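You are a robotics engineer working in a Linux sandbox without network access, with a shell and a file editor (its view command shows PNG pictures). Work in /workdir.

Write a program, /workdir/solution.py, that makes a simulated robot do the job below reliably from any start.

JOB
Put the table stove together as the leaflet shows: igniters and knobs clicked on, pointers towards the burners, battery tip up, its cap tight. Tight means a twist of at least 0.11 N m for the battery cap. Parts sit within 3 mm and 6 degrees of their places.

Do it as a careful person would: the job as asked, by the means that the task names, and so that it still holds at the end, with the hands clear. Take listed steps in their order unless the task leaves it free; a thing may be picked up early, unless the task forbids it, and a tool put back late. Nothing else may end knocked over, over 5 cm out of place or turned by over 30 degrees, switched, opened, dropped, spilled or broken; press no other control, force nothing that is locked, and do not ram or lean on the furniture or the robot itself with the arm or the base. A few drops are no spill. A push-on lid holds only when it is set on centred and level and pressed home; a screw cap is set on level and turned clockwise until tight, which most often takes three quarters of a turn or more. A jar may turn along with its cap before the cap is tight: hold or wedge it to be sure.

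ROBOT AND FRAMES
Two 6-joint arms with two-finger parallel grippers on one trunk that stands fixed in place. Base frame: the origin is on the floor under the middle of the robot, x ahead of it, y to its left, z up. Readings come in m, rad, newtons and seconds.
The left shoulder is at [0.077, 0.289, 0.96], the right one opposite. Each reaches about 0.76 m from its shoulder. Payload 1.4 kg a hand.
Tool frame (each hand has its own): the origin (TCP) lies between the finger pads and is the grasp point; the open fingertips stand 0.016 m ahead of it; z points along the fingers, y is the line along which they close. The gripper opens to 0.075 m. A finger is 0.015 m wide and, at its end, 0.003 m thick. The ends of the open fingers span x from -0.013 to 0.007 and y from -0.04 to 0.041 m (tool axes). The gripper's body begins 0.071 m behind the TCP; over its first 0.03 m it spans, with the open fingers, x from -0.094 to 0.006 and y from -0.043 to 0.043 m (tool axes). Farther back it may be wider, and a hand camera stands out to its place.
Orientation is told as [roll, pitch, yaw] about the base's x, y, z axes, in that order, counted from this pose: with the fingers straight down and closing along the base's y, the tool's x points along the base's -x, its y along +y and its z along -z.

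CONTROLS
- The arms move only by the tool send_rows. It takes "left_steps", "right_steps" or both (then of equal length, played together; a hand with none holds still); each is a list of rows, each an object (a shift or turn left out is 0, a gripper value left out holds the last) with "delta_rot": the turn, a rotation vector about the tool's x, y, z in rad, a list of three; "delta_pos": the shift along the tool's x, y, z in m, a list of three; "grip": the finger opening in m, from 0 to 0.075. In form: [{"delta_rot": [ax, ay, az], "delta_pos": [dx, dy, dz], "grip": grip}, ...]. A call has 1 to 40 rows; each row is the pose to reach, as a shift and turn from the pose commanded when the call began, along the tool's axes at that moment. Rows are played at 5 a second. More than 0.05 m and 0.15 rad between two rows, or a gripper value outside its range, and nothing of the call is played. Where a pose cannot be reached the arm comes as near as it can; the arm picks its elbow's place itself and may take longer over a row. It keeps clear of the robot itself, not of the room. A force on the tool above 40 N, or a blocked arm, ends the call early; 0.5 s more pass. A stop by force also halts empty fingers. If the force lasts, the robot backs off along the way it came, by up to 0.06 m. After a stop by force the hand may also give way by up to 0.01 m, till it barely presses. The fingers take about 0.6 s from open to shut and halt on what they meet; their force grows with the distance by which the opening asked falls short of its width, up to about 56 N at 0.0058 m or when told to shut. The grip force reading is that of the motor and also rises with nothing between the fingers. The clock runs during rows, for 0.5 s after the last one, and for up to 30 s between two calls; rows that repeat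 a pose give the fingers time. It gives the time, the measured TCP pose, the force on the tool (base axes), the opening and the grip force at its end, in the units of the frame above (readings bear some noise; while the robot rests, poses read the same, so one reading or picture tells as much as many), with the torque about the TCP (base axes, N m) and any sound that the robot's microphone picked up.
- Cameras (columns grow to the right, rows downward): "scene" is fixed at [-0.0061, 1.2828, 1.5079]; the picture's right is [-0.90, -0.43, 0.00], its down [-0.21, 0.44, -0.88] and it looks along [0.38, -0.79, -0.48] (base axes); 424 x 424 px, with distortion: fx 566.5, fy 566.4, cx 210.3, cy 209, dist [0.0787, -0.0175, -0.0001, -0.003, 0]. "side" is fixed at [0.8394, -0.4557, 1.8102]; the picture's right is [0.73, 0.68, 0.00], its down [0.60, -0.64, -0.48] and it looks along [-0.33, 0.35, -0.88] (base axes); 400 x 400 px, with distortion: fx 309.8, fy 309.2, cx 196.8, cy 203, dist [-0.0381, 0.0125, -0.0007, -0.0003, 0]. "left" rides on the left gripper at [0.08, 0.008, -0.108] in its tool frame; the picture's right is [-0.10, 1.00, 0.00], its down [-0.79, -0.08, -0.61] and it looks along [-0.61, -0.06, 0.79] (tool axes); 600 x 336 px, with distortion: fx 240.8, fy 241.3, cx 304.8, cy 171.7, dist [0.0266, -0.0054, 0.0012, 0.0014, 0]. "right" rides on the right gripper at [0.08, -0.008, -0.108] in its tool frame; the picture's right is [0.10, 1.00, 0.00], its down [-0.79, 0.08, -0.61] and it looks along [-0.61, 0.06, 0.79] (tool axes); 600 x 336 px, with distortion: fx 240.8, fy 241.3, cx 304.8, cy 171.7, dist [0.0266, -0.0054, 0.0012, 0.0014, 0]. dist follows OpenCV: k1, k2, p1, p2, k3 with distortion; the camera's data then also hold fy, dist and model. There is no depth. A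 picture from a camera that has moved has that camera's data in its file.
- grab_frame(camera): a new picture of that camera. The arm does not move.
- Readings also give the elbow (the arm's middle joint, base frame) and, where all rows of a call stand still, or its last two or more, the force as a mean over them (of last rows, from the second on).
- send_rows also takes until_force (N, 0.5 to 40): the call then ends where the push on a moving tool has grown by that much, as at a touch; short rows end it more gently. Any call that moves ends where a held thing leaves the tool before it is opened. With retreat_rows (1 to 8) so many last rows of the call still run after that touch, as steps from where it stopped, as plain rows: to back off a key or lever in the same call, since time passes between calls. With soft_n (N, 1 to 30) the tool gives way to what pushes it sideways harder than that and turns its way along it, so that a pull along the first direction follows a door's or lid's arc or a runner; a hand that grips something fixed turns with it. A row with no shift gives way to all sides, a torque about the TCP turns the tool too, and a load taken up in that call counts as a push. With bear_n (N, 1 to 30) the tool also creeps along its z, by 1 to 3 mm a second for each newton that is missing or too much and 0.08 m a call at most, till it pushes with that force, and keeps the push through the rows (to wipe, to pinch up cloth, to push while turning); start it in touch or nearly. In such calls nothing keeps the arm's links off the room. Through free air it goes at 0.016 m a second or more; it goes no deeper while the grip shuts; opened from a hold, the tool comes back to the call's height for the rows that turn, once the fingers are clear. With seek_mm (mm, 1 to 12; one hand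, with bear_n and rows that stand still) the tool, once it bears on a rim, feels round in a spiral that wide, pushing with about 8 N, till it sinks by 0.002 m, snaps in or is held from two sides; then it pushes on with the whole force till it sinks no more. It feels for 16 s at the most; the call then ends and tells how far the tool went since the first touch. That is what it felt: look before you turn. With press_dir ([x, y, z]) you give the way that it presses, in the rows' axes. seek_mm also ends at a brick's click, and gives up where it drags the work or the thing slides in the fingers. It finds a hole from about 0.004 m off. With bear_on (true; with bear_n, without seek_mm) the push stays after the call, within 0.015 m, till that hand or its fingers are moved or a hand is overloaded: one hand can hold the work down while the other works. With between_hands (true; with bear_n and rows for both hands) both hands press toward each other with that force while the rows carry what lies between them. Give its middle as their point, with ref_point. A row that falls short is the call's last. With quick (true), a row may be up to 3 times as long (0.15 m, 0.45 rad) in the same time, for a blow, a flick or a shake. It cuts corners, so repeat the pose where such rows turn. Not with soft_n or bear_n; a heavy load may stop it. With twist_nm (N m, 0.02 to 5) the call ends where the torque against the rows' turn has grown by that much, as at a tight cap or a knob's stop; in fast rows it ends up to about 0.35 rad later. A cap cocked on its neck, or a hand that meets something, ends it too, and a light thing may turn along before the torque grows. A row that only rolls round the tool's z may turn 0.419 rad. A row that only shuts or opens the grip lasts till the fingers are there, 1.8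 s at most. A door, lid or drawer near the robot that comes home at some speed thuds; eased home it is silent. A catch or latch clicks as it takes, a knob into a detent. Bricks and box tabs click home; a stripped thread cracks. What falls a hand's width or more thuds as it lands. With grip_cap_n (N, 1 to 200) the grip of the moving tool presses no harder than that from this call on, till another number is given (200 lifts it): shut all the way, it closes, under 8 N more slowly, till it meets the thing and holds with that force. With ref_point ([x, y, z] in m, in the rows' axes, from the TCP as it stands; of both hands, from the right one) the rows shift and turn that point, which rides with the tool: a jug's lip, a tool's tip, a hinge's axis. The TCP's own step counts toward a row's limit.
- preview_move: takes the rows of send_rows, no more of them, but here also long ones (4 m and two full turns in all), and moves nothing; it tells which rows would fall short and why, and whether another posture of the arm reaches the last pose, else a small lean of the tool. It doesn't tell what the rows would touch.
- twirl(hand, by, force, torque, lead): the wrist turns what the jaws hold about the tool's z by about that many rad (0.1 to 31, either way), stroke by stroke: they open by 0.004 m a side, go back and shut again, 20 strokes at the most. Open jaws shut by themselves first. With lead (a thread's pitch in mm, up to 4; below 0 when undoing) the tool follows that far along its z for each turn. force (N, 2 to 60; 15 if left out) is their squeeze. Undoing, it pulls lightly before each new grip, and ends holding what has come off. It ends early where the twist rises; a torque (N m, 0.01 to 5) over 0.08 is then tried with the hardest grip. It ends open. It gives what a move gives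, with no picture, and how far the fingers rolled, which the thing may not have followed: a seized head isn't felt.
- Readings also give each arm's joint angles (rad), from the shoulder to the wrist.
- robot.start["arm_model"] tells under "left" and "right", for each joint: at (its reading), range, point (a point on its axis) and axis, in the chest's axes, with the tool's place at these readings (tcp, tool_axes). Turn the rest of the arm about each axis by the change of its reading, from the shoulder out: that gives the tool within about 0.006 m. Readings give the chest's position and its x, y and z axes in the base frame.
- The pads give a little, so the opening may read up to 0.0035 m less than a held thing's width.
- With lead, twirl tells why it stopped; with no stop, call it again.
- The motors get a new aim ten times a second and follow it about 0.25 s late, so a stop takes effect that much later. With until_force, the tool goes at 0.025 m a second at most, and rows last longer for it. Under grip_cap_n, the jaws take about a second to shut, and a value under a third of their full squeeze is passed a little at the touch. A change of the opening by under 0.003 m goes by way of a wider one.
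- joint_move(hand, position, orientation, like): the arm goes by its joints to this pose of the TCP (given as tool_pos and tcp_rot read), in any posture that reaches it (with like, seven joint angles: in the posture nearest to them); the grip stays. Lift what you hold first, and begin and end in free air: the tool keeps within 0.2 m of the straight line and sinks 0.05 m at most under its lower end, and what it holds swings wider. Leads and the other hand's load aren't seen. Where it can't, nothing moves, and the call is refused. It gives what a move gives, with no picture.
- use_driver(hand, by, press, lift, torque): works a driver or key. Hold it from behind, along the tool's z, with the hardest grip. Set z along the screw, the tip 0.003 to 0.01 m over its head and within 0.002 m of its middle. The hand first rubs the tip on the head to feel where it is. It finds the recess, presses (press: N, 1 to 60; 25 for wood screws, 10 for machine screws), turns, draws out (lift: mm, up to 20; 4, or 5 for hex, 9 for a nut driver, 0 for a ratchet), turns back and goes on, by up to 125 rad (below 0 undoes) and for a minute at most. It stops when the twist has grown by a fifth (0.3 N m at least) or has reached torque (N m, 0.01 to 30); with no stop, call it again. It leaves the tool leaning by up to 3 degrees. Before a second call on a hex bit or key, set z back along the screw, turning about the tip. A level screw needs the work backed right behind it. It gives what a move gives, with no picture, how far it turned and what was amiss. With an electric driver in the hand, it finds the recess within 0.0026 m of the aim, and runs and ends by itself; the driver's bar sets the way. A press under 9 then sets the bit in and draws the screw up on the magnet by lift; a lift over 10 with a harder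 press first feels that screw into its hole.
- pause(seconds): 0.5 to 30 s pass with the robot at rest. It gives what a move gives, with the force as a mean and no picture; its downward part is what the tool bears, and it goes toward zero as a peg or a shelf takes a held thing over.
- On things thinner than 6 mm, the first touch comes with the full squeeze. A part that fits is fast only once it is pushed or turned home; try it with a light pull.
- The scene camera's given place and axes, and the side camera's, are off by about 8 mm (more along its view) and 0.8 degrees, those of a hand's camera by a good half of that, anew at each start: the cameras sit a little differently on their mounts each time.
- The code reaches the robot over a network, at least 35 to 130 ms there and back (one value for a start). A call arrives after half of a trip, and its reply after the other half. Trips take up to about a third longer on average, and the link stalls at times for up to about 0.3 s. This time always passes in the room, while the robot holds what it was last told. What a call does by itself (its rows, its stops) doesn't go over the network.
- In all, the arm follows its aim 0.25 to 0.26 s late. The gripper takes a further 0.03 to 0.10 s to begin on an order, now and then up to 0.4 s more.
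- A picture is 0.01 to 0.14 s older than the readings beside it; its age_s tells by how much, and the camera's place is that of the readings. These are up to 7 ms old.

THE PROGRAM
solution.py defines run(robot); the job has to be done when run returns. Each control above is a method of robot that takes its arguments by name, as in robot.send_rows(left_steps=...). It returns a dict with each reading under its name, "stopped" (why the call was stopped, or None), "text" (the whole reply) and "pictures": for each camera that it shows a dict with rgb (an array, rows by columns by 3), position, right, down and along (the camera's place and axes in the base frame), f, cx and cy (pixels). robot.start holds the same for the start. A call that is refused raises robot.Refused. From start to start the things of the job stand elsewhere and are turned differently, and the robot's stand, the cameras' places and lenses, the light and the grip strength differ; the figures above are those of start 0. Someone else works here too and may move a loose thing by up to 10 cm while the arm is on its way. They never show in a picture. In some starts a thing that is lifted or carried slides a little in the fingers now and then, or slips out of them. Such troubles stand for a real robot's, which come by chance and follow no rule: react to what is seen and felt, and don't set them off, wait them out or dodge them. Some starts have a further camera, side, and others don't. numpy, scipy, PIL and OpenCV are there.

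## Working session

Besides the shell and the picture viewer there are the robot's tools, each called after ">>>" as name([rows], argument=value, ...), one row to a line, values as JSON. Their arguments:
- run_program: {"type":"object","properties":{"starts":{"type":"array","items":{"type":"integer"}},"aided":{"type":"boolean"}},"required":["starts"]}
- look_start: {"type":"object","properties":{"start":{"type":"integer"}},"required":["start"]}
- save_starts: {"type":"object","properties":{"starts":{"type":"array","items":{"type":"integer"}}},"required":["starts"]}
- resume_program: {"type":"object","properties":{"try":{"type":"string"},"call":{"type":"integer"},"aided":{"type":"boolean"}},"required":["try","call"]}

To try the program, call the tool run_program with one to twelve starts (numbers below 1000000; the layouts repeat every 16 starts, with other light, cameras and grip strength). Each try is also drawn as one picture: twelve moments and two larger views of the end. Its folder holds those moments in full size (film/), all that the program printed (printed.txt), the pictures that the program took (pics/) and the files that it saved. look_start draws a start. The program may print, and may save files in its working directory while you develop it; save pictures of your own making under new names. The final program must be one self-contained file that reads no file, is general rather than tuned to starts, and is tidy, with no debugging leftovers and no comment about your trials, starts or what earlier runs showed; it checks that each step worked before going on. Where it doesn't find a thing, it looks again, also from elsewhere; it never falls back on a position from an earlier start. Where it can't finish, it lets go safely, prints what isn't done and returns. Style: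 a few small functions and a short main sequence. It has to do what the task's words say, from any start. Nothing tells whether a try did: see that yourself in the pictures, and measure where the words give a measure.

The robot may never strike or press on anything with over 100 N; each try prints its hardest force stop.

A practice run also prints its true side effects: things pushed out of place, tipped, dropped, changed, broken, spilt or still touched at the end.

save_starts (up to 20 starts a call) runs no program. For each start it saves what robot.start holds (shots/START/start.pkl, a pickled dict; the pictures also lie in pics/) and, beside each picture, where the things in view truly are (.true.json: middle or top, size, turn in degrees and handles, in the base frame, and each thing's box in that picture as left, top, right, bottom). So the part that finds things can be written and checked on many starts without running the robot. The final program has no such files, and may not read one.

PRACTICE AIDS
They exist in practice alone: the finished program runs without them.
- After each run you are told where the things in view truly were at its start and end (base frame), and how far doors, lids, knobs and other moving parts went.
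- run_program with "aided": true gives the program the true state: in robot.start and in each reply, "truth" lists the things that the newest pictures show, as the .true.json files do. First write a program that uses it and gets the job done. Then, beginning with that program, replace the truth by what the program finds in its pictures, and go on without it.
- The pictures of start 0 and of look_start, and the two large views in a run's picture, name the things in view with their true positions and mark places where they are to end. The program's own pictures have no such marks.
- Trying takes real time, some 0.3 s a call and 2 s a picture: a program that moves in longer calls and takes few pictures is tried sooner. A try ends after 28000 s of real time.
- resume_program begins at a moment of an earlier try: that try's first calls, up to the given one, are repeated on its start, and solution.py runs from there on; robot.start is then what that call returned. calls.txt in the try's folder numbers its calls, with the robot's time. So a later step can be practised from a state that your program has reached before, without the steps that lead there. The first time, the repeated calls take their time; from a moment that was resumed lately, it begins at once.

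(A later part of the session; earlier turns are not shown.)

```bash
cd /workdir; cat src/40_hand.py src/50_arm.py
```

```text
# ---------------------------------------------------------------- the hand

OPEN = 0.075
# Cuts through a finger, in mm: z, x of its front and of its back, its thickness in front, its set-back behind.
FINGER = np.array([(15.3, 6.1, -4.9, 2.9, 0), (8, 5.7, -11.8, 4.45, 0), (0, 5.3, -19, 6.2, 0.1),
                   (-8, 4.9, -27, 7.85, 0.8), (-18, 4.3, -36.5, 12.3, 1.5), (-30, 3.7, -55, 18.05, 1.5),
                   (-38, 3.2, -75, 21.9, 1.5), (-43, 2.9, -95, 24.2, 1.5), (-49, 2.6, -95, 26.55, 1.5)]) * MM


def finger_corners(gap):
    """By finger and cut, the corners front outside, back inside, front inside and back outside."""
    z, front, back, thick, set_back = FINGER.T
    corners = np.stack([np.c_[front, thick, z], np.c_[back, set_back, z],
                        np.c_[front, 0 * z, z], np.c_[back, set_back + 3 * MM, z]], 1) + gap / 2 * LEFT
    return np.stack([corners, corners * [1, -1, 1]])


def hand_points(gap):
    """Points all over the hand in the tool frame, at one gap or several, and the room that each of them wants."""
    corners = np.vstack([finger_corners(one) for one in np.ravel(gap)])
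    corners = np.concatenate([corners, (corners[:, 1:] + corners[:, :-1]) / 2], 1)
    fingers = np.concatenate([corners, (corners[:, :, :2] + corners[:, :, 1::-1]) / 2], 2).reshape(-1, 3)
    body = lattice((-94, 6, 6), (-45, 45, 5), (-105, -70, 2))
    cube = carry(pose([0.083, 0, -0.112], LEFT * -0.66), lattice((-12, 12, 2), (-19, 19, 4), (-12, 12, 2)))
    camera = np.vstack([cube, lattice((15, 55, 3), (0, 0, 1), (-106, -106, 1))])
    wrist = lattice((-75, -10, 2), (-35, 35, 2), (-200, -140, 2))
    points = np.vstack([fingers, body, camera, wrist])
    return points, np.clip(0.07 * (0.012 - points[:, 2]), 0, 0.005)


class FingerOutline:
    """The outline of the open fingers as their camera sees it."""
    dark = True

    def __init__(self, gap):
        rows = []
        for finger, side in zip(finger_corners(gap), (1, -1)):
            for line, outward in ((finger[:, 0], side * LEFT), (finger[:5, 1], -side * LEFT)):
                rows += [(a + (b - a) * t, (b - a) / 6, outward) for a, b in zip(line, line[1:]) for t in np.arange(0.5, 6) / 6]
        self.rows = np.swapaxes(rows, 0, 1)

    def edges(self, eye):
        return self.rows

    def hides(self, points, eye):
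        return np.zeros(len(points), bool)


def mask_hand(view, tool, gap):
    corners, half = finger_corners(gap), max(gap / 2 + 0.027, 0.056) / MM
    pieces = [finger[i:i + 2].reshape(-1, 3) for finger in corners for i in range(len(FINGER) - 1)]
    hand = np.zeros_like(view.free)
    for piece in [*pieces, lattice((-3, 4, 2), (-half, half, 2), (-85, -48.5, 2))]:
        cv2.fillConvexPoly(hand, cv2.convexHull(np.round(view.pixel(carry(tool, piece))).astype(np.int32)), 1)
    view.free[cv2.dilate(hand, cv2.getStructuringElement(cv2.MORPH_ELLIPSE, (7, 7))) > 0] = 0


def true_mount(picture, mount, gap):
    """The camera's pose in the tool frame as the fingers' outline tells it."""
    fingers = placed(FingerOutline(gap))
    found = fit(View(picture, mount), [fingers], mount[:3, 3], spread(5, 0.4), tries=12)
    return inverse(nudged(np.eye(4), found.step, mount[:3, 3])) @ mount


# ---------------------------------------------------------------- the arms

class Trouble(Exception):
    """A step did not work out."""


class Chain:
    """An arm's kinematics: a turret, three parallel joints and a two-joint wrist."""
    USED = [0, 1, 3, 4, 5, 6]

    def __init__(self, start, side):
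        model, chest = start["arm_model"][side], pose(start["chest position"], np.array(start["chest axes"]).T)
        self.limits, self.zero = np.array(model["range"])[self.USED], np.array(model["at"])[self.USED]
        self.points = carry(chest, model["point"])[self.USED]
        self.axes = unit(np.array(model["axis"])[self.USED] @ chest[:3, :3].T)
        self.tip = chest @ pose(model["tcp"], Rotation.from_matrix(np.array(model["tool_axes"]).T).as_matrix())
        straight = np.array([0, 0, 0, 0, np.pi / 2, 0])
        self.tip, self.points, self.axes = self.frames(straight)
        self.zero, self.foot = straight, self.points[0]
        point, axis = self.points[5], self.axes[5]
        self.wrist = point + axis * ((self.points[4] - point) @ axis)
        self.links = np.diff(self.flat(np.vstack([self.points[1:4], self.wrist])))
        self.limits[2, 0] = 0.2 - np.angle(self.links[1] / self.links[0])

    @staticmethod
    def flat(v):
        return v[..., 2] + 1j * v[..., 0]

    def frames(self, q):
        """The tool's pose, and a point and the direction of each joint's axis."""
        T, points, axes = np.eye(4), [], []
        for point, axis, angle in zip(self.points, self.axes, q - self.zero):
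            points.append(carry(T, point))
            axes.append(T[:3, :3] @ axis)
            T = T @ pose(point, axis * angle) @ pose(-point)
        return T @ self.tip, np.array(points), np.array(axes)

    def tool(self, q):
        """The tool's pose for one set of joint angles, or for a stack of them."""
        T = np.eye(4)
        for point, axis, angles in zip(self.points, self.axes, (q - self.zero).T):
            T = T @ pose(point) @ turns(axis, angles) @ pose(-point)
        return T @ self.tip

    def joints(self, tools):
        """The joint angles for a stack of tool poses, elbow up."""
        flat, (upper, fore, last), moved = self.flat, self.links, tools @ inverse(self.tip)
        wrist = (moved[:, :3] @ np.r_[self.wrist, 1]) - self.foot
        heading = np.arctan2(wrist[:, 1], wrist[:, 0])
        turned = (turns(UP, -heading) @ moved)[:, :3, :3]
        roll_axis = turned @ self.axes[5]
        swing = np.arcsin(np.clip(roll_axis @ np.cross(self.axes[4], self.axes[5]), -1, 1))
        pitch = np.angle(flat(roll_axis) / flat(self.axes[5]) * -1j) + np.pi / 2
        span = wrist[:, 2] + 1j * norm(wrist[:, :2]) - flat(self.points[1] - self.foot) - last * np.exp(1j * pitch)
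        bend = np.arccos(np.clip((abs(span) ** 2 - abs(upper) ** 2 - abs(fore) ** 2) / (2 * abs(upper * fore)), -1, 1))
        elbow = bend - np.angle(fore / upper)
        shoulder = np.angle(span / (upper + fore * np.exp(1j * elbow)))
        rest = (turns(self.axes[4], -swing) @ turns(LEFT, -pitch))[:, :3, :3] @ turned
        return np.c_[heading * self.axes[0, 2], shoulder, elbow, pitch - shoulder - elbow,
                     swing + np.pi / 2, rotvec(rest) @ self.axes[5]]

    def sag(self, q):
        """How far the joints give under the arm's weight without their readings showing it."""
        tool, points, axes = self.frames(q)
        masses = np.array([(points[1] + points[2]) / 2, (points[2] + points[3]) / 2, *points[4:], carry(tool, [-0.03, 0, -0.1])])
        weights = np.triu(np.ones((6, 5)), -1) * [9.8, 8.8, 3.9, 3.4, 6.9]
        torques = np.einsum("jm,jmi,ji->j", weights, np.cross(UP, masses - points[:, None]), axes)
        return torques * [0, 1.45, -0.5, 10.8, 12.2, 0] * 0.001

    def room(self, q):
        """How far the joint nearest to a limit is from it."""
        return np.minimum(q - self.limits[:, 0], self.limits[:, 1] - q).min(-1)


class Arm:
    """One arm. Its joints stick, and trail their aim by `droop` plus or minus FRICTION.

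    `error` separates its readings from its true pose: joint offsets, a step at the foot, a step at the hand,
    and joint offsets that pass as the arm moves. Pictures of the stove keep it up to date.
    """
    PASSING = np.diag([1.2, 1.2, 1.2, 2, 2, 2]) ** 2 * 1e-6
    UNKNOWN = block_diag(np.eye(6) * 0.03 ** 2, spread([20, 20, 1.5], [0.5, 0.5, 3]), spread(1.4, 0.4), PASSING)
    FASTEST, STIFFNESS = np.repeat([[0.12, 0.2], [80, 20]], 3, axis=1)
    BACKLASH, SLACK, FRICTION, BACK_OFF = 0.001 * np.array([
        [3.6, 1.5, 0.7, 0.6, 2.5, 1.5], [3, 17, 12, 10, 6, 7], [10, 25, 17, 16, 16, 16], [8, -20, -20, 40, 20, 20]])

    def __init__(self, robot, side):
        self.robot, self.side, self.chain = robot, side, Chain(robot.start, side)
        self.error, self.cov, self.sure = np.zeros(24), self.UNKNOWN.copy(), False
        self.droop, self.grey, self.aim, self.sounds, self.failed = np.zeros(6), None, None, "", []
        self.take_in(robot.start)
        self.looked_from = self.q
        self.picture = robot.start["pictures"][side]
        self.mount = true_mount(self.picture, inverse(self.reading) @ camera_pose(self.picture), self.gap)
        self.ease()

    def take_in(self, reply):
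        """Takes in the readings; with no aim known, the arm is taken to aim at the pose that it has."""
        turn = Rotation.from_euler("xyz", reply[self.side + "_tcp_rot"]).as_matrix()
        self.reading = pose(reply[self.side + "_tool_pos"], turn) @ FINGERS_DOWN
        self.aim = self.reading if self.aim is None else self.aim
        read, aimed = self.chain.joints(np.array([self.reading, self.aim]))
        self.q = read + self.chain.sag(read) - self.BACKLASH * np.tanh((aimed - read) / self.SLACK)
        self.gap, self.sounds = reply[self.side + "_finger_gap"], self.sounds + str(reply.get("heard", ""))

    def corrections(self):
        joints, foot, hand, passing = self.error.reshape(4, 6)
        return joints + passing, nudged(np.eye(4), foot, self.chain.foot), pose(*hand.reshape(2, 3))

    def tool_at(self, q):
        joints, foot, wrist = self.corrections()
        return foot @ self.chain.tool(q + joints) @ wrist

    def joints_for(self, tools):
        joints, foot, wrist = self.corrections()
        q = self.chain.joints((inverse(foot) @ tools @ inverse(wrist)).reshape(-1, 4, 4)) - joints
        return q.reshape(*tools.shape[:-2], 6)

    @property
    def tool(self):
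        return self.tool_at(self.q)

    def jacobian(self, pivot):
        joints, foot, _ = self.corrections()
        _, points, axes = self.chain.frames(self.q + joints)
        axes = axes @ foot[:3, :3].T
        return np.c_[np.cross(axes, pivot - carry(foot, points)), axes].T

    def sensitivity(self, pivot):
        """The hand's step about the pivot for a change of each entry of `error`."""
        tool, by_joints = self.tool, self.jacobian(pivot)
        return np.hstack([by_joints, lever(pivot - self.chain.foot), lever(pivot - tool[:3, 3]) @ both_axes(tool), by_joints])

    def doubt(self, pivot):
        H = self.sensitivity(pivot)
        return H @ self.cov @ H.T

    def correct(self, found, pivot):
        """Takes in that something fixed appeared moved by found.step."""
        seen_from, prior = inverse(nudged(np.eye(4), found.step, pivot)) @ self.tool, self.doubt(pivot)
        gain = self.cov @ self.sensitivity(pivot).T @ np.linalg.inv(prior)
        for _ in range(3):
            self.error += gain @ step_between(self.tool, seen_from, pivot)
        self.cov -= gain @ (prior - found.cov) @ gain.T
        self.cov = (self.cov + self.cov.T) / 2

    def send(self, aims, grip=None, **options):
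        """Plays the aims, with further rows where two of them lie too far apart; tells why it was stopped, if it was."""
        poses = [self.aim]
        for aim in aims:
            last = poses[-1]
            step = step_between(last, aim, last[:3, 3])
            count = int(max(norm(step[:3]) / 0.048, norm(step[3:]) / 0.146)) + 1
            poses += [nudged(last, step * (k + 1) / count, last[:3, 3]) for k in range(count)]
        for first in range(1, len(poses), 40):
            shifts = inverse(self.aim) @ poses[first:first + 40]
            rows = [{"delta_pos": T[:3, 3].tolist(), "delta_rot": rotvec(T).tolist(),
                     **({} if grip is None else {"grip": float(np.clip(grip, 0, OPEN))})} for T in shifts]
            reply = self.robot.send_rows(**{self.side + "_steps": rows}, **options)
            stopped = reply["stopped"] or next((reply[key] for key in reply if "out of reach" in key), None)
            self.aim = None if stopped or "bear_n" in options else self.aim @ shifts[-1]
            aim_lost = self.aim is None
            self.take_in(reply)
            if aim_lost:
                self.ease()
            if stopped:
                return stopped

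    def ease(self):
        """Sets the aim anew, at rest where the arm is: rows count from it, and a stop or a push leaves it unknown."""
        aim = self.reading
        turn = Rotation.from_matrix((aim @ FINGERS_DOWN)[:3, :3]).as_euler("xyz")
        with contextlib.suppress(self.robot.Refused):
            reply = self.robot.joint_move(hand=self.side, position=aim[:3, 3].tolist(), orientation=turn.tolist(),
                                          like=np.insert(self.q, 2, 0).tolist())
            self.aim = aim
            self.take_in(reply)

    def aim_for(self, q, motion=np.zeros(6)):
        """The aim that brings the joints to q at the end of this motion."""
        q = q - self.chain.sag(q) + self.droop + self.FRICTION * np.clip(motion / 0.002, -1, 1)
        return self.chain.tool(np.clip(q, self.chain.limits[:, 0], self.chain.limits[:, 1]))

    def aims_along(self, path, stride):
        if self.chain.room(path[-1]) < -0.06:
            raise Trouble("it is out of reach")
        aims = []
        for last, q in itertools.pairwise(path):
            step = step_between(self.chain.tool(last), self.chain.tool(q), self.chain.tool(last)[:3, 3])
            count = int(max(norm(step[:3]) / stride, norm(step[3:]) / 0.135, *(abs(q - last) / self.FASTEST))) + 1
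            aims += [self.aim_for(last + (q - last) * (k + 1) / count, q - last) for k in range(count)]
        return aims

    def follow(self, path, grip=None, stride=0.04, **options):
        """Moves through the joint angles of the path."""
        aims = self.aims_along([self.q, *path], stride)
        return self.send(aims + aims[-1:] * 3, grip, **options)

    def approach(self, goal, grip=None):
        """Comes down to the tool pose slowly and always from the same side, so that the joints trail alike each time."""
        q = self.joints_for(goal)
        aims = self.aims_along([self.q, q + self.BACK_OFF], 0.008) + self.aims_along([q + self.BACK_OFF, q], 0.002)
        stopped = self.send(aims + aims[-1:] * 2, grip)
        if stopped:
            raise Trouble("the arm was stopped: " + stopped)

    def settle(self, goal, within, grip=None):
        """Approaches the tool pose until the arm gets that near to it, learning from each miss."""
        for _ in range(4):
            self.approach(goal, grip)
            self.learn(self.joints_for(goal))
            if norm((self.tool - goal)[:3, 3] * [1, 1, 0.5]) < within * 1.2:
                return

    def rise(self, by, stride=0.008):
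        """Goes up by that much; where a load holds the arm down, it learns by how much."""
        goal = raised(self, self.q, self.tool[2, 3] + by)
        for _ in range(2):
            self.follow([goal], stride=stride)
            if self.tool_at(goal)[2, 3] - self.tool[2, 3] < 0.008:
                return
            self.learn(goal)

    def learn(self, goal):
        self.droop = np.clip(self.droop + 0.7 * np.clip(goal - self.q, -0.04, 0.04), -0.07, 0.07)

    def push(self, q, force):
        """Aims beyond the joint angles q, so that the soft joints press there with the force, as far as they may give."""
        jacobian = self.jacobian(self.tool[:3, 3])
        give = force @ jacobian[:3] / self.STIFFNESS
        give /= max(1, *norm((jacobian @ give).reshape(2, 3)) / [0.125, 0.32])
        return self.send([self.aim_for(q + give)] * 4)

    def relax(self):
        self.send([self.reading] * 3)

    def grip(self, opening):
        self.send([self.aim], opening)

    def downwards(self):
        return (-UP @ self.aim[:3, :3]).tolist()

    def look(self):
        kept = 0.85 * np.exp(-2 * norm(self.q - self.looked_from))
        fade = np.r_[np.ones(18), np.full(6, kept)]
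        self.error, self.cov, self.looked_from = self.error * fade, self.cov * np.outer(fade, fade), self.q
        self.cov[18:, 18:] += (1 - kept ** 2) * self.PASSING
        self.picture = self.robot.grab_frame(camera=self.side)["pictures"][self.side]
        return self.view()

    def view(self, gap=None):
        """The last picture, from where the camera is now taken to be."""
        view = View(self.picture, self.tool @ self.mount, self.grey)
        mask_hand(view, self.tool, self.gap if gap is None else gap)
        return view
```

```bash
cd /workdir; cat src/60_scene.py src/70_plan.py
```

```text
# ---------------------------------------------------------------- moving about the table

# The robot's own body, where the arms' readings have it.
BODY = placed(Shape([(0, 68, 860, 1020, 54, y) for y in (-300, 300)], [((-200, -435, 740), (165, 435, 864))]))


def tool_facing(heading, pitch):
    """Tool poses at the origin whose fingers lean by the pitch from straight down towards the heading."""
    heading, pitch = (a.ravel() for a in np.meshgrid(heading, pitch))
    return turns(UP, heading) @ turns(LEFT, -pitch) @ FINGERS_DOWN


def lifted(tools, by):
    return pose(UP * by) @ tools


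def clearance(tools, gap, things, load=None):
    """For each tool pose, how far the hand and its load keep from the things, up to 50 mm."""
    if len(tools) > 150:
        return np.concatenate([clearance(some, gap, things, load) for some in np.array_split(tools, len(tools) // 150 + 1)])
    points, room = hand_points(gap)
    if load is not None:
        carried = carry(load.in_hand, load.shape.points[::3])
        points, room = np.vstack([points, carried]), np.r_[room, np.zeros(len(carried))]
    gaps = np.full((len(tools), len(points)), 0.055)
    for thing in things:
        shape, local = thing.shape, inverse(thing.pose) @ tools
        close = np.flatnonzero(norm(local[:, :3, 3] - local[:, :3, 3].clip(*shape.box)) < 0.25)
        spots = carry(local[close], points)
        rows, columns = np.nonzero(((spots > shape.box[0] - 0.05) & (spots < shape.box[1] + 0.05)).all(-1))
        gaps[close[rows], columns] = np.minimum(gaps[close[rows], columns], shape.distance(spots[rows, columns]))
    return (gaps - room).min(-1).clip(None, 0.05)


def clearance_at(arm, joints, gap, things, load=None):
    """The same for a stack of joint angles, with the robot's body among the things."""
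    return np.minimum(clearance(arm.tool_at(joints), gap, things, load), clearance(arm.chain.tool(joints), gap, [BODY], load) - 0.003)


def raised(arm, q, height):
    """Joint angles that hold the tool at the height or above, as nearly over its place at q as the arm can."""
    tool = arm.tool_at(q)
    inward = unit((arm.chain.foot - tool[:3, 3]) * [1, 1, 0])
    options = [nudged(lifted(tool, max(height - tool[2, 3], 0)), np.r_[inward * pull, np.cross(UP, inward) * -lean], tool[:3, 3])
               for lean in (0, 0.15, 0.3, 0.5) for pull in (0, 0.01, -0.01, 0.02, -0.02, 0.04, -0.04, 0.06, 0.09)]
    joints = arm.joints_for(np.array(options))
    return next((q for q in joints if arm.chain.room(q) > 0.02), q)


def route(arm, goal, things, load=None):
    """The lowest path to the goal's joint angles that keeps clear of everything."""
    def slack(path):
        joints = np.vstack([np.linspace(a, b, int(norm(b - a) / 0.04) + 2) for a, b in zip([arm.q, *path], path)])
        places, gaps = arm.tool_at(joints)[:, :3, 3], clearance_at(arm, joints, arm.gap, things, load)
        wanted = [gaps[i] - 0.001 + 0.25 * norm(places - places[i]) for i in (0, -1)]
        return (gaps - np.minimum(np.minimum(*wanted), 0.04 if load else 0.025)).min()

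    ends, tried = arm.tool_at(np.array([arm.q, goal]))[:, :3, 3], []
    level = max(ends[:, 2].max(), PLATE_Z + 0.04 if norm(ends[0] - ends[1]) > 0.12 else 0)
    for lift in (None, 0, 0.02, 0.04, 0.07, 0.1, 0.14, 0.18)[int(ends[:, 2].min() < level - 0.04):]:
        path = [goal] if lift is None else [raised(arm, arm.q, level + lift), raised(arm, goal, level + lift), goal]
        tried.append((slack(path), path))
        if tried[-1][0] >= 0:
            break
    return max(tried, key=lambda entry: entry[0])[1]


def stations(arm, target, distance, things, headings, pitches):
    """Joint angles from which the camera has the target in the free part of its picture, and which of them are usable.

    The headings are counted from the arm's own; they and the pitches are in degrees.
    """
    away = target - arm.chain.foot
    tools = tool_facing(np.arctan2(away[1], away[0]) + headings * DEG, pitches * DEG)
    tools[:, :3, 3] = target - tools[:, :3, :3] @ (arm.mount[:3, 3] + distance * np.array([-0.36, 0, 0.93]))
    joints = arm.joints_for(tools)
    usable = arm.chain.room(joints) > 0.08
    usable[usable] = clearance_at(arm, joints[usable], OPEN, things) > 0.02
    return joints, usable


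def vantage(arm, target, distance, things, heading, pitch):
    """Joint angles for a look at the target from about that distance, heading and pitch; or None."""
    headings, pitches, best = np.arange(-90, 91, 15), np.arange(-25, 46, 5), (np.inf, None)
    for farther in (0, 0.04, 0.09):
        joints, usable = stations(arm, target, distance + farther, things, headings, pitches)
        cost = (abs(pitches - pitch)[:, None] + 0.25 * abs(headings - heading)).ravel() + 400 * farther
        eyes = (arm.tool_at(joints) @ arm.mount)[:, :3, 3]
        for thing in things:
            cost += 60 * thing.shape.hides(carry(inverse(thing.pose), eyes), carry(inverse(thing.pose), target))
        cost[~usable] = np.inf
        best = min(best, (cost.min(), joints[np.argmin(cost)]), key=lambda option: option[0])
    return best[1]


def covering_views(arms, places, stove, things, rng):
    """For each arm, joint angles for looks that between them show each of the places a few times from near."""
    options, shares = [], []
    for arm in arms:
        blank = arm.view(OPEN)
        for target in rng.permutation(places)[:70]:
            joints, usable = stations(arm, target, rng.uniform(0.25, 0.3), things, rng.uniform(-90, 90, 3), rng.uniform(-25, 40, 4))
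            for q in joints[usable]:
                camera = arm.tool_at(q) @ arm.mount
                shown = blank.shows(carry(blank.camera @ inverse(camera), places)) & in_sight(camera[:3, 3], places, [stove])
                options.append((arm, q))
                shares.append(shown * ramp(norm(places - camera[:3, 3]), 0.45, 0.27))
    shares, wanted, chosen = np.array(shares), np.ones(len(places)), []
    while len(chosen) < 24 and (shares @ wanted).max() > 0.004 * len(places):
        best = np.argmax(shares @ wanted)
        chosen.append(options[best])
        wanted, shares[best] = wanted * (1 - 0.7 * shares[best]), 0
    return sorted(chosen, key=lambda option: (option[0].side, option[1][0]))


# ---------------------------------------------------------------- planning grasps

HEADINGS = turns(UP, np.arange(24) * np.pi / 12)


def opening_for(kind):
    return min(kind.width + 0.02, OPEN)


def crowding(gaps):
    return np.where(gaps > -0.0035, 4 * np.exp((0.002 - gaps) / 0.0025), np.inf)


@functools.cache
def grasps_of(kind):
    """Tool poses in the part's frame, by heading and by style, and what each of them costs."""
    styles, costs, pitches = [], [], np.r_[-30:20:5, 20:60:2.5]
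    if kind.slender:
        pitches = np.r_[-120:-60:10, -65:-30:5, pitches, 60, 65, 70:121:10]
    for (rank, offset), pitch in itertools.product(enumerate(kind.offsets), pitches * DEG):
        tool = tool_facing([0], [pitch])[0]
        pinch = carry(tool, np.array([0.6 + 3 * np.clip(pitch / 0.5, -1, 1), 0, 15.3]) * MM)
        corners = carry(tool, finger_corners(0)[0, 0]) - pinch * AHEAD
        deeper = np.sign(pitch) * max(0.004 - (np.sign(pitch) * corners[:, 0]).max(), 0)
        tool[:3, 3] = offset + [deeper - pinch[0], 0, kind.tip - corners[:, 2].min()]
        if offset[2] == 0 or 0.3 < pitch < 0.8:
            styles.append(tool)
            costs.append(min((pitch - 0.1) / (0.35 if kind is KNOB else 0.6), 2.5, key=abs) ** 2 + 0.3 * (rank == 2) + offset[2] / 0.002)
    costs = np.tile(costs + crowding(clearance(np.array(styles), opening_for(kind), [placed(kind.shape)])), (len(HEADINGS), 1))
    if kind.folds == 4:
        costs[np.arange(len(HEADINGS)) % 6 > 0] = np.inf
    return HEADINGS[:, None] @ np.array(styles), np.float32(costs)


def awkwardness(arm, kind, tools, things):
    """A cost for each tool pose round a part of this kind: infinite if out of reach or blocked, high near one that failed."""
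    room = np.minimum(*(arm.chain.room(arm.joints_for(lifted(tools, up))) for up in (0, 0.025)))
    reached, costs = room > 0.02, np.full(room.shape, np.inf)
    if reached.any():
        tools = tools[reached]
        gaps = clearance_at(arm, arm.joints_for(lifted(tools, 0.002)), (opening_for(kind), kind.width), things)
        again = sum(np.exp(-norm((tools - T)[:, :3, 3]) / 0.04 - norm(rotvec(inverse(T) @ tools)) / 0.4) for T in arm.failed)
        costs[reached] = 4 * np.exp(-room[reached] / 0.12) + crowding(gaps) + 5 * again
    return costs


def strain(arms, kind, T, things):
    return np.float32([awkwardness(arm, kind, T @ grasps_of(kind)[0], things) for arm in arms])


def by_yaw(table):
    """The strain for each yaw at which the part may be set down."""
    return np.array([np.roll(table, -k, axis=1) for k in range(len(HEADINGS))])


def next_leg(arms, part, seat, things, spots):
    """The arm, the grasp and the pose to carry the part to: its seat, or one of the spots for a change of grasp."""
    kind, (grasps, style), change = part.kind, grasps_of(part.kind), 4
    start = strain(arms, kind, part.pose, things) + style
    targets, ends = seat @ HEADINGS, by_yaw(strain(arms, kind, lifted(seat, kind.drop), things))
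    if kind.slender:
        ends += 1.2 * style
    if kind.folds:
        targets, ends = targets[::len(HEADINGS) // kind.folds], ends[::len(HEADINGS) // kind.folds]
    if (start + ends).min() > 2.5 * change and (spots := spots()):
        rests, onward = np.vstack([by_yaw(strain(arms, kind, spot, things)) for spot in spots]), ends
        for _ in range(2):
            via = rests + (rests + style + onward.min(0) + change).min((1, 2, 3), keepdims=True)
            onward = np.vstack([ends, via])
        targets, ends = np.vstack([targets, *(spot @ HEADINGS for spot in spots)]), onward
    target, arm, heading, way = np.unravel_index(np.argmin(start + ends), ends.shape)
    cost = (start + ends).min()
    if cost == np.inf:
        raise Trouble("no grasp brings it to its place")
    return SimpleNamespace(arm=arms[arm], grasp=grasps[heading, way], target=targets[target], cost=cost,
                           last=norm(targets[target][:3, 3] - seat[:3, 3]) < 1e-6)


def rest_for(arm, part, things, spots):
    """The best of the spots, turned as it suits, for the arm to set down the part that it holds; or None."""
    targets = (np.reshape(spots, (-1, 1, 4, 4)) @ HEADINGS).reshape(-1, 4, 4)
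    costs = awkwardness(arm, part.kind, targets @ inverse(part.in_hand), things) + 10 * norm((targets - part.pose)[:, :3, 3])
    return targets[np.argmin(costs)] if np.isfinite(costs).any() else None


def stroke_for(arms, cap, things):
    """The arm, the first grasp and the angle of a long and easy clockwise stroke on the cap."""
    grasps, style = grasps_of(cap.kind)
    table = strain(arms, cap.kind, cap.pose, things) + style
    costs = np.maximum.accumulate([np.roll(table, k, axis=1) for k in range(10)])[1:]
    costs += 24 / np.arange(1, 10)[:, None, None, None]
    if costs.min() == np.inf:
        raise Trouble("no grasp can turn it")
    steps, arm, heading, way = np.unravel_index(np.argmin(costs), costs.shape)
    return arms[arm], grasps[heading, way], (steps + 1) * 2 * np.pi / len(HEADINGS)


def free_spots(part, stove, mat, others):
    """Poses on the stove's plate and on the mat in which the part can be set down for a while, the roomiest first."""
    def inside(thing, x, y):
        return carry(thing.pose, lattice((r / MM - x, x - r / MM, 15), (r / MM - y, y - r / MM, 36), (0, 0, 1)))

    r, spots = max(part.shape.radius, part.lying * part.shape.top / 2), []
    floor = inside(mat, 175, 515)
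    places = np.vstack([inside(stove, 108, 188), floor[STOVE.distance(carry(inverse(stove.pose), floor)) > r + 0.02]])
    centres = np.vstack([carry(stove.pose, np.pad(STOVE.discs[:, 4:], ((0, 0), (0, 1)))), *(other.middle for other in others)])
    gaps = (norm((places[:, None] - centres)[..., :2]) - np.r_[STOVE.discs[:, 1], [other.shape.radius for other in others]]).min(1) - r
    for i in np.argsort(0.05 * norm(places[:, :2] - [0.4, 0]) - gaps.clip(None, 0.03)):
        if gaps[i] > 0.008 and len(spots) < 30 and all(norm(places[i] - spot) > 0.06 for spot in spots):
            spots.append(places[i])
    flat = pose(UP * part.shape.radius, LEFT * np.pi / 2) @ pose(-UP * part.shape.top / 2)
    return [pose(spot) for spot in spots] + [pose(spot) @ turn @ flat for spot in spots[:5 * part.lying] for turn in HEADINGS[::3]]
```

```bash
cd /workdir; cat src/80_work.py src/90_main.py
```

```text
# ---------------------------------------------------------------- the work

PARKED = np.array([-0.78, 0.05, 1.65, 1.4, 1.57, 0])
STEADY, PINCH = spread(0.4, 0.15), np.array([0, 0, 0.01])
TRIES, TWIST = 7, 0.25


def pointer_of(view, knob):
    """By how much the knob's white line is turned from the x axis of its pose."""
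    def seen(frames, along, across):
        points = carry(knob.pose @ frames, lattice(along, across, (22, 22, 1)))
        return cv2.remap(view.rgb.mean(-1, dtype=np.float32), view.pixel(points).astype(np.float32), None, cv2.INTER_CUBIC)

    frames = np.vstack([lifted(turns(UP, np.arange(120) * 3 * DEG), up * MM) for up in np.linspace(-1.6, 1.6, 9)])
    line = seen(frames, (4.8, 13.8, 9), (-0.5, 0.5, 2))
    around = np.hstack([seen(frames, (4.8, 12.3, 6), (-2.8, 2.8, 2)), seen(frames, (1.5, 2.8, 3), (-0.5, 0.5, 2))])
    best, along, across = frames[np.argmax(line.mean(1) - 0.3 * line.std(1) - around.mean(1))], (5.5, 13, 8), (-3, 3, 25)
    patch = seen(best[None], along, across).reshape(25, 8)
    weights = (patch - 0.6 * np.percentile(patch, 20) - 0.4 * patch.max(0)).clip(1e-6)
    middles = np.linspace(*across) @ weights / weights.sum(0)
    return wrapped(yaw_of(best) + np.polyfit(np.r_[0, np.linspace(*along)], np.r_[0, middles], 1, w=np.r_[0.2, np.ones(8)])[0])


def squared_up(part):
    """Levels a part that stands flat; turns a round part that leans about its own axis till its y axis is level."""
    if tilt_of(part.pose) < 4 * DEG:
        part.pose = pose(part.middle, UP * yaw_of(part.pose)) @ pose(-UP * part.shape.top / 2)
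    elif not part.kind.folds:
        part.pose = part.pose @ pose(turn=UP * np.arctan2(part.pose[2, 1], part.pose[2, 0]))


class Work:
    """What the robot knows of the table, and the steps that it takes on it."""

    def __init__(self, robot):
        self.arms = [Arm(robot, side) for side in ("left", "right")]
        self.stove, self.mat, self.loose, self.fitted, self.ruled_out = None, None, [], [], []
        self.furniture = [placed(Shape(bars=[((170, -900, 700), (900, 900, 815))]))]
        self.rng = np.random.default_rng(0)

    def parts(self, but=None):
        return [part for part in self.fitted + self.loose if part is not but]

    def things(self, but=None):
        return [self.stove] * bool(self.stove) + self.parts(but) + self.furniture

    def hiding(self, but=None):
        return [*self.things(but), BODY]

    def possible(self, kind, place):
        """Whether the place is on the stove or the free part of the table, and not one at which this kind was looked for in vain."""
        x, y, _ = carry(inverse(self.mat.pose), place)
        over_stove = all(abs(carry(inverse(self.stove.pose), place)[:2]) < STOVE.box[1, :2])
        on_label = kind is IGNITER and abs(x + 0.17) < 0.025 and abs(y - 0.49) < 0.04
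        return (-0.25 < x < (0.2 if abs(y) > 0.41 else 0.225) and abs(y) < 0.66 and over_stove == (place[2] > PLATE_Z)
                and not on_label and not any(k is kind and norm(place - at) < 0.02 for k, at in self.ruled_out))

    def park(self, arm):
        if norm(arm.q - PARKED) > 0.3:
            arm.follow(route(arm, PARKED, self.things()))

    def go(self, arm, q, grip=None, load=None):
        for other in self.arms:
            if other is not arm:
                self.park(other)
        stopped = arm.follow(route(arm, q, self.things(load), load), grip, stride=0.025 if load else 0.04)
        if stopped or norm((arm.tool - arm.tool_at(q))[:3, 3]) > 0.05:
            raise Trouble("the arm was stopped on its way")

    def look(self, arm, load=None):
        """A view from the arm's camera; what it shows of the stove corrects the arm's pose first."""
        view, pivot = arm.look(), arm.tool[:3, 3]
        if load:
            load.pose = arm.tool @ load.in_hand
        match = functools.partial(fit, view, [self.stove, *self.fitted], pivot, others=self.loose)
        found = match(arm.doubt(pivot))
        if found.length > 700 and (found.support < 0.6 or found.surprise > 4):
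            wide = match(arm.doubt(pivot) + spread(8, 2), tries=12)
            if wide.support > max(found.support + 0.08, 0.55):
                arm.cov += 0.3 * arm.UNKNOWN
                found = match(arm.doubt(pivot), tries=0, start=wide.step)
        arm.sure = found.support > 0.45 and found.length > 250 and found.surprise < 6
        if arm.sure:
            arm.correct(found, pivot)
        if load:
            load.pose = arm.tool @ load.in_hand
        return arm.view()

    def views_from(self, stations):
        """A view from each arm and its joint angles, as far as the arms get there."""
        views = []
        for arm, q in stations:
            with contextlib.suppress(Trouble):
                arm.droop = np.zeros(6)
                if norm(q - arm.q) > 0.1:
                    self.go(arm, q, OPEN)
                views.append(self.look(arm))
        return views

    def views_of(self, arm, place, distance, wishes, but=None):
        options = (vantage(arm, place, distance, self.things(but), *wish) for wish in wishes)
        return self.views_from((arm, q) for q in options if q is not None)

    def find_stove(self, arm):
        for x, y, heading in ((0.52, 0, 0), (0.44, -0.08, 0), (0.6, 0, 0), (0.52, 0.12, 30), (0.52, -0.12, -30), (0.4, 0.05, 0)):
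            self.go(arm, vantage(arm, np.array([x, y, PLATE_Z]), 0.31, self.things(), heading, -15), OPEN)
            seen = stove_sighting(arm.look())
            if seen is not None:
                self.stove = self.stove or placed(STOVE, pose([*seen[:2, 3], PLATE_Z], UP * yaw_of(seen)))
                pivot = self.stove.pose[:3, 3]
                start = step_between(self.stove.pose, seen, pivot)
                arm.correct(fit(arm.view(), [self.stove], pivot, arm.doubt(pivot), tries=0, start=start), pivot)
                arm.grey = mat_colour(arm.view(), self.stove)
                return
        raise Trouble("the stove was not found")

    def survey(self):
        """Views of the whole table, from other places each time."""
        places = carry(self.mat.pose, lattice((-240, 240, 19), (-630, 630, 48), (12, 12, 1)))
        places[STOVE.distance(carry(inverse(self.stove.pose), places)) < 0, 2] = PLATE_Z + 0.025
        return self.views_from(covering_views(self.arms, places, self.stove, self.things(), self.rng))

    def take_stock(self):
        for arm in self.arms:
            self.find_stove(arm)
            place = self.stove.pose[:3, 3] + [-0.02, 0.05 * np.sign(arm.chain.foot[1]), 0.012]
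            self.views_of(arm, place, 0.22, ((70, -15), (-70, -5), (0, 30)))
        self.mat = placed(MAT, pose([*self.stove.pose[:2, 3], MAT_Z]))
        self.furniture.append(placed(BOARD, self.mat.pose @ pose(-0.03 * AHEAD) @ BOARD_POSE))
        views = self.survey()
        self.mat = mat_under(self.stove, views)
        self.furniture = [self.mat, placed(TABLE, self.mat.pose), placed(BOARD, self.mat.pose @ BOARD_POSE)]
        self.loose = find_parts([kind for kind in LEAFLET for _ in kind.seats], views, self.hiding(), self.possible)
        for part in self.loose:
            squared_up(part)

    def spots_for(self, part):
        return free_spots(part, self.stove, self.mat, self.parts(part))

    def plan(self, part, seat):
        return next_leg(self.arms, part, seat, self.things(part), lambda: self.spots_for(part))

    def nearest_arm(self, place):
        return min(self.arms, key=lambda arm: norm(arm.chain.foot - place))

    def sighting(self, part, views, reach):
        """The pose that the views bear out best: near the one known, or another within reach of it."""
        kind, others, slack = part.kind, self.hiding(part), spread(1, 0.3)
        options = [best_pose([Part(kind, part.pose, part.cov + spread(4, 3), familiar=0.8)], views, others, slack)]
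        for level in LEVELS[:1 + (part.middle[2] > PLATE_Z)]:
            options += candidates(kind, views, [likely_places(view, [kind], level, self.possible) for view in views], others, slack, [])
        for found in options:
            found.shift = norm(found.middle - part.middle)
            found.score -= 0.1 * ramp(found.shift, 0.01, 0.04) + (found.shift > reach)
        return max(options, key=lambda found: found.score)

    def inspect(self, arm, part, reach=0.16):
        """Looks at the part closely, and if need be from farther off, and takes in how it lies now; tells whether it was seen."""
        for distance, wishes, needed in ((0.16, ((-55, 10), (55, 10)), 0.3), (0.25, ((60, -5), (0, -20), (-60, -5)), 0.22)):
            views = self.views_of(arm, part.middle, distance + 0.8 * part.shape.radius, wishes, part)
            best = self.sighting(part, views, reach)
            if best.score > needed + 0.04 * part.troubles:
                break
        else:
            return False
        part.pose, part.cov, part.score = best.pose, best.cov, best.score
        if part.kind is KNOB:
            part.pose = part.pose @ pose(turn=UP * np.angle(sum(np.exp(1j * pointer_of(view, part)) for view in views)))
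            part.shape, part.cov = KNOB_IN_DETAIL, part.cov + spread(0.3, [0.5, 0.5, 4])
            best_pose([part], views, self.hiding(part), spread(1, 0.3))
        part.cov = part.cov + spread(0.7, 0.5)
        squared_up(part)
        return best.shift < 0.025 or self.inspect(arm, part, 0.025)

    def search(self, kind, views):
        """Adds the most convincing part of this kind that the views show besides the known ones."""
        found = [part for level in LEVELS for part in find_parts([kind], views, self.hiding(), self.possible, level)]
        for part in sorted(found, key=lambda part: -part.score)[:1]:
            squared_up(part)
            self.loose.append(part)
        return bool(found)

    def find(self, kind, seat):
        """A loose part of this kind, seen from close by. Where none is known, looks all over the table."""
        for _ in range(8):
            parts = sorted((part for part in self.loose if part.kind is kind), key=lambda part: norm(part.middle - seat[:3, 3]))
            if not parts:
                if not self.search(kind, self.survey()):
                    self.ruled_out = []
                continue
            part, arm = parts[0], self.nearest_arm(parts[0].middle)
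            with contextlib.suppress(Trouble):
                arm = self.plan(part, seat).arm
            if self.inspect(arm, part):
                return part
            self.loose.remove(part)
            self.ruled_out.append((kind, part.middle))
        raise Trouble("it was not found")

    def recheck(self, arm, part):
        """Looks at the part from where the hand is; it has to be about where it was."""
        found = part.match(arm.look(), self.hiding(part), STEADY, 3)
        if found.support > (0.17 if part.kind is IGNITER else 0.25):
            part.take_in(found, STEADY)
        elif found.length > 40:
            raise Trouble("it has been moved")
        return found

    def pick(self, arm, part, grasp):
        kind = part.kind
        above = 0.02 + (0.015 if part.lying else part.shape.top - kind.tip)
        self.go(arm, arm.joints_for(lifted(part.pose @ grasp, above)), min(opening_for(kind) + 0.015, OPEN))
        arm.settle(lifted(part.pose @ grasp, above - 0.01), 0.004)
        self.recheck(arm, part)
        for height in (0.003, 0, 0):
            arm.settle(lifted(part.pose @ grasp, height), 0.001 + height, opening_for(kind))
            self.recheck(arm, part)
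            if norm((arm.tool - part.pose @ grasp)[:3, 3]) < 0.002:
                break
        slip = step_between(inverse(grasp), inverse(arm.tool) @ part.pose, PINCH)
        if norm(slip[:3]) > 0.008:
            raise Trouble("the hand did not get to it")
        arm.grip(0)
        part.in_hand = part.taken = nudged(inverse(grasp), slip * [1, 0, 1, 0, 1, 0], PINCH)
        arm.rise(0.03, 0.005)
        if not self.holds(arm, part):
            raise Trouble("the grasp missed it")

    def holds(self, arm, part):
        return -0.0035 < arm.gap - part.kind.width < (0.0003 if part.kind is IGNITER else 0.002)

    def measure_load(self, arm, part):
        """Looks how the part sits between the fingers: as it was taken, unless it has clearly slid."""
        view, slack = self.look(arm, part), spread(0.2, 0.1)
        if not self.holds(arm, part):
            raise Trouble("it slipped out of the fingers")
        swing = lever(part.middle - carry(arm.tool, PINCH)) @ both_axes(arm.tool)
        steady, slid = (Part(part.kind, arm.tool @ part.taken, swing @ doubt @ swing.T, part.shape)
                        for doubt in (spread([1.2, 0.4, 1], [1.5, 2, 2.5]), spread([3.2, 0.5, 3.2], [3.5, 6, 4])))
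        for guess, tries in ((steady, 2), (slid, 6)):
            guess.found = guess.match(view, [], slack, tries)
            guess.take_in(guess.found, slack)
        best = slid if slid.found.support > max(steady.found.support + 0.13, 0.5) else steady
        if best.found.support > 0.25:
            part.pose, part.in_hand = best.pose, inverse(arm.tool) @ best.pose
        if best is slid:
            part.taken = part.in_hand
        return best.found

    def line_up(self, arm, part, target, height):
        """Brings the held part to that height over the target."""
        for more in (0.012, 0, 0, 0, 0):
            self.measure_load(arm, part)
            off = step_between(lifted(target, height), part.pose, target[:3, 3] + UP * height)
            if norm(off[:2]) < 0.0015 and abs(off[2]) < 0.003 and norm(off[3:5]) < 2 * DEG and abs(off[5]) < 1.5 * DEG:
                break
            arm.settle(lifted(target, height + more) @ inverse(part.in_hand), 0.001 + more / 4)

    def push_home(self, arm, part, seat):
        """Feels the part into its seat and presses it on if it is one that clicks; tells whether it went in."""
        kind, arm.sounds = part.kind, ""
        arm.approach(lifted(seat, max(kind.sink - 0.003, -0.001)) @ inverse(part.in_hand))
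        for feeling, play in (({"bear_n": 3}, 0.003), ({"bear_n": 8, "seek_mm": 5}, 0.006)):
            arm.send([arm.aim] * (5 + int(kind.sink / 0.003)), press_dir=arm.downwards(), **feeling)
            self.measure_load(arm, part)
            off = (part.pose - seat)[:3, 3]
            if "snap" in arm.sounds or off[2] < max(0.0035, 0.4 * kind.sink, kind.sink - 0.02) and norm(off[:2]) < play + kind.drop:
                if kind.clicks:
                    self.click(arm)
                return True
            if norm(off[:2]) > 0.006:
                break
        return False

    def click(self, arm):
        """Presses down, harder each time, till the part is heard to snap on."""
        q = arm.q
        for force in (8, 13, 19, 25):
            if "snap" in arm.sounds or arm.push(q, -force * UP):
                break
        if arm.aim is not arm.reading:
            arm.relax()

    def place(self, arm, part, target, seated):
        height = part.kind.sink * seated + 0.005
        self.go(arm, arm.joints_for(lifted(target, height + 0.022) @ inverse(part.in_hand)), load=part)
        for _ in range(4):
            self.line_up(arm, part, target, height)
            if not seated:
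                arm.approach(lifted(target, -0.001) @ inverse(part.in_hand))
            if not seated or self.push_home(arm, part, target):
                return
            arm.rise(target[2, 3] + height + 0.01 - part.pose[2, 3])
        raise Trouble("it did not go home")

    def let_go(self, arm, part):
        """Opens the hand, with no push or pull left in the arm, and lifts it clear."""
        part.pose, part.cov = arm.tool @ part.in_hand, spread(2, 3)
        arm.send([arm.reading], opening_for(part.kind))
        arm.rise(0.04)

    def sits(self, arm, part, seat):
        """Whether the part was heard to snap on and stayed so, or else one of a few views shows it in its seat."""
        if part.kind.clicks:
            return "snap" in arm.sounds and "pop" not in arm.sounds
        middle = carry(seat, UP * part.shape.top / 2)
        further = (view for wish in ((0, -15), (60, 0), (-60, 0)) for view in self.views_of(arm, carry(seat, UP * part.shape.top), 0.18, [wish]))
        for view in itertools.chain([self.look(arm)], further):
            seen = Part(part.kind, seat, spread([2, 2, 1], [2, 2, 3]))
            found = seen.match(view, self.hiding(part), STEADY, 3)
            seen.take_in(found, STEADY)
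            if found.support > 0.3 and norm(seen.middle - middle) < 0.003 and tilt_of(seen.pose) < 5 * DEG:
                return True
        return False

    def set_aside(self, arm, part, origin):
        rest = rest_for(arm, part, self.things(part), self.spots_for(part))
        with contextlib.suppress(Trouble):
            self.place(arm, part, origin if rest is None else rest, False)

    def carry_over(self, part, leg):
        """Takes the part one leg of its way; if it can't be placed there, it is set aside."""
        arm, origin = leg.arm, part.pose
        arm.droop = np.zeros(6)
        arm.failed.append(origin @ leg.grasp)
        try:
            self.pick(arm, part, leg.grasp)
            arm.failed[-1] = leg.target @ leg.grasp
            self.place(arm, part, leg.target, leg.last)
        except Trouble:
            if self.holds(arm, part):
                self.set_aside(arm, part, origin)
            raise
        finally:
            arm.droop = np.zeros(6)
            if self.holds(arm, part):
                self.let_go(arm, part)

    def fit_part(self, kind, seat):
        """Brings a part of this kind to the seat, over as many legs and tries as it takes."""
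        seat, trouble = self.stove.pose @ seat, Trouble("it could not be brought to its place")
        for arm in self.arms:
            arm.failed = []
        for _ in range(TRIES):
            part = self.find(kind, seat)
            try:
                leg = self.plan(part, seat)
                self.carry_over(part, leg)
                if leg.last and not self.sits(leg.arm, part, leg.target):
                    raise Trouble("it does not sit right")
            except Trouble as latest:
                trouble, part.troubles = latest, part.troubles + 1
                continue
            if leg.last:
                part.pose, part.home = leg.target, True
                self.loose.remove(part)
                self.fitted.append(part)
                return
        raise trouble

    def thread_left(self, arm, cap):
        """Measures how high the cap still stands over the plate."""
        found = fit(self.look(arm), [cap], cap.middle, spread([0.3, 0.3, 2], 1), tries=6)
        if found.support > 0.4:
            cap.pose = lifted(cap.pose, found.step[2])
        return cap.pose[2, 3] - PLATE_Z

    def tighten(self):
        """Turns the battery cap clockwise, stroke by stroke, till it is down and has stopped the hand twice running."""
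        cap, stops = self.fitted[-1], 0
        arm, grasp, angle = stroke_for(self.arms, cap, self.things(cap))
        self.go(arm, arm.joints_for(lifted(cap.pose @ grasp, 0.04)), opening_for(cap.kind))
        for _ in range(int(2.5 * THREAD / PITCH * 2 * np.pi / angle)):
            nearly = self.thread_left(arm, cap) < 0.0017
            tools = cap.pose @ turns(UP, -np.linspace(0, angle, int(angle / (0.06 if nearly else 0.125)) + 2)) @ grasp
            arm.settle(tools[0], 0.001, cap.kind.width + 0.012)
            arm.grip(0)
            stopped = arm.follow(arm.joints_for(tools[1:]), bear_n=4, press_dir=arm.downwards(), twist_nm=TWIST)
            arm.grip(cap.kind.width + 0.012)
            stops = stops + 1 if stopped and nearly else 0
            if stops == 2:
                break
            back = arm.joints_for(tools[::-1])
            arm.follow(back[np.argmin(norm(back - arm.q)):][::-2][::-1])
        arm.rise(0.04)
        if stops < 2:
            raise Trouble("it did not get tight")

    def withdraw(self):
        for arm in self.arms:
            self.park(arm)


def run(robot):
    work = Work(robot)
    steps = [("find the stove and its parts", work.take_stock),
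             *((f"fit the {kind.name}", functools.partial(work.fit_part, kind, seat)) for kind in LEAFLET for seat in kind.seats),
             ("tighten the battery cap", work.tighten)]
    for done, (name, step) in enumerate(steps):
        try:
            step()
        except (Trouble, robot.Refused) as trouble:
            print(f"Could not {name}: {trouble}.", "Not done:", ", ".join(name for name, _ in steps[done:]))
            break
    work.withdraw()
```

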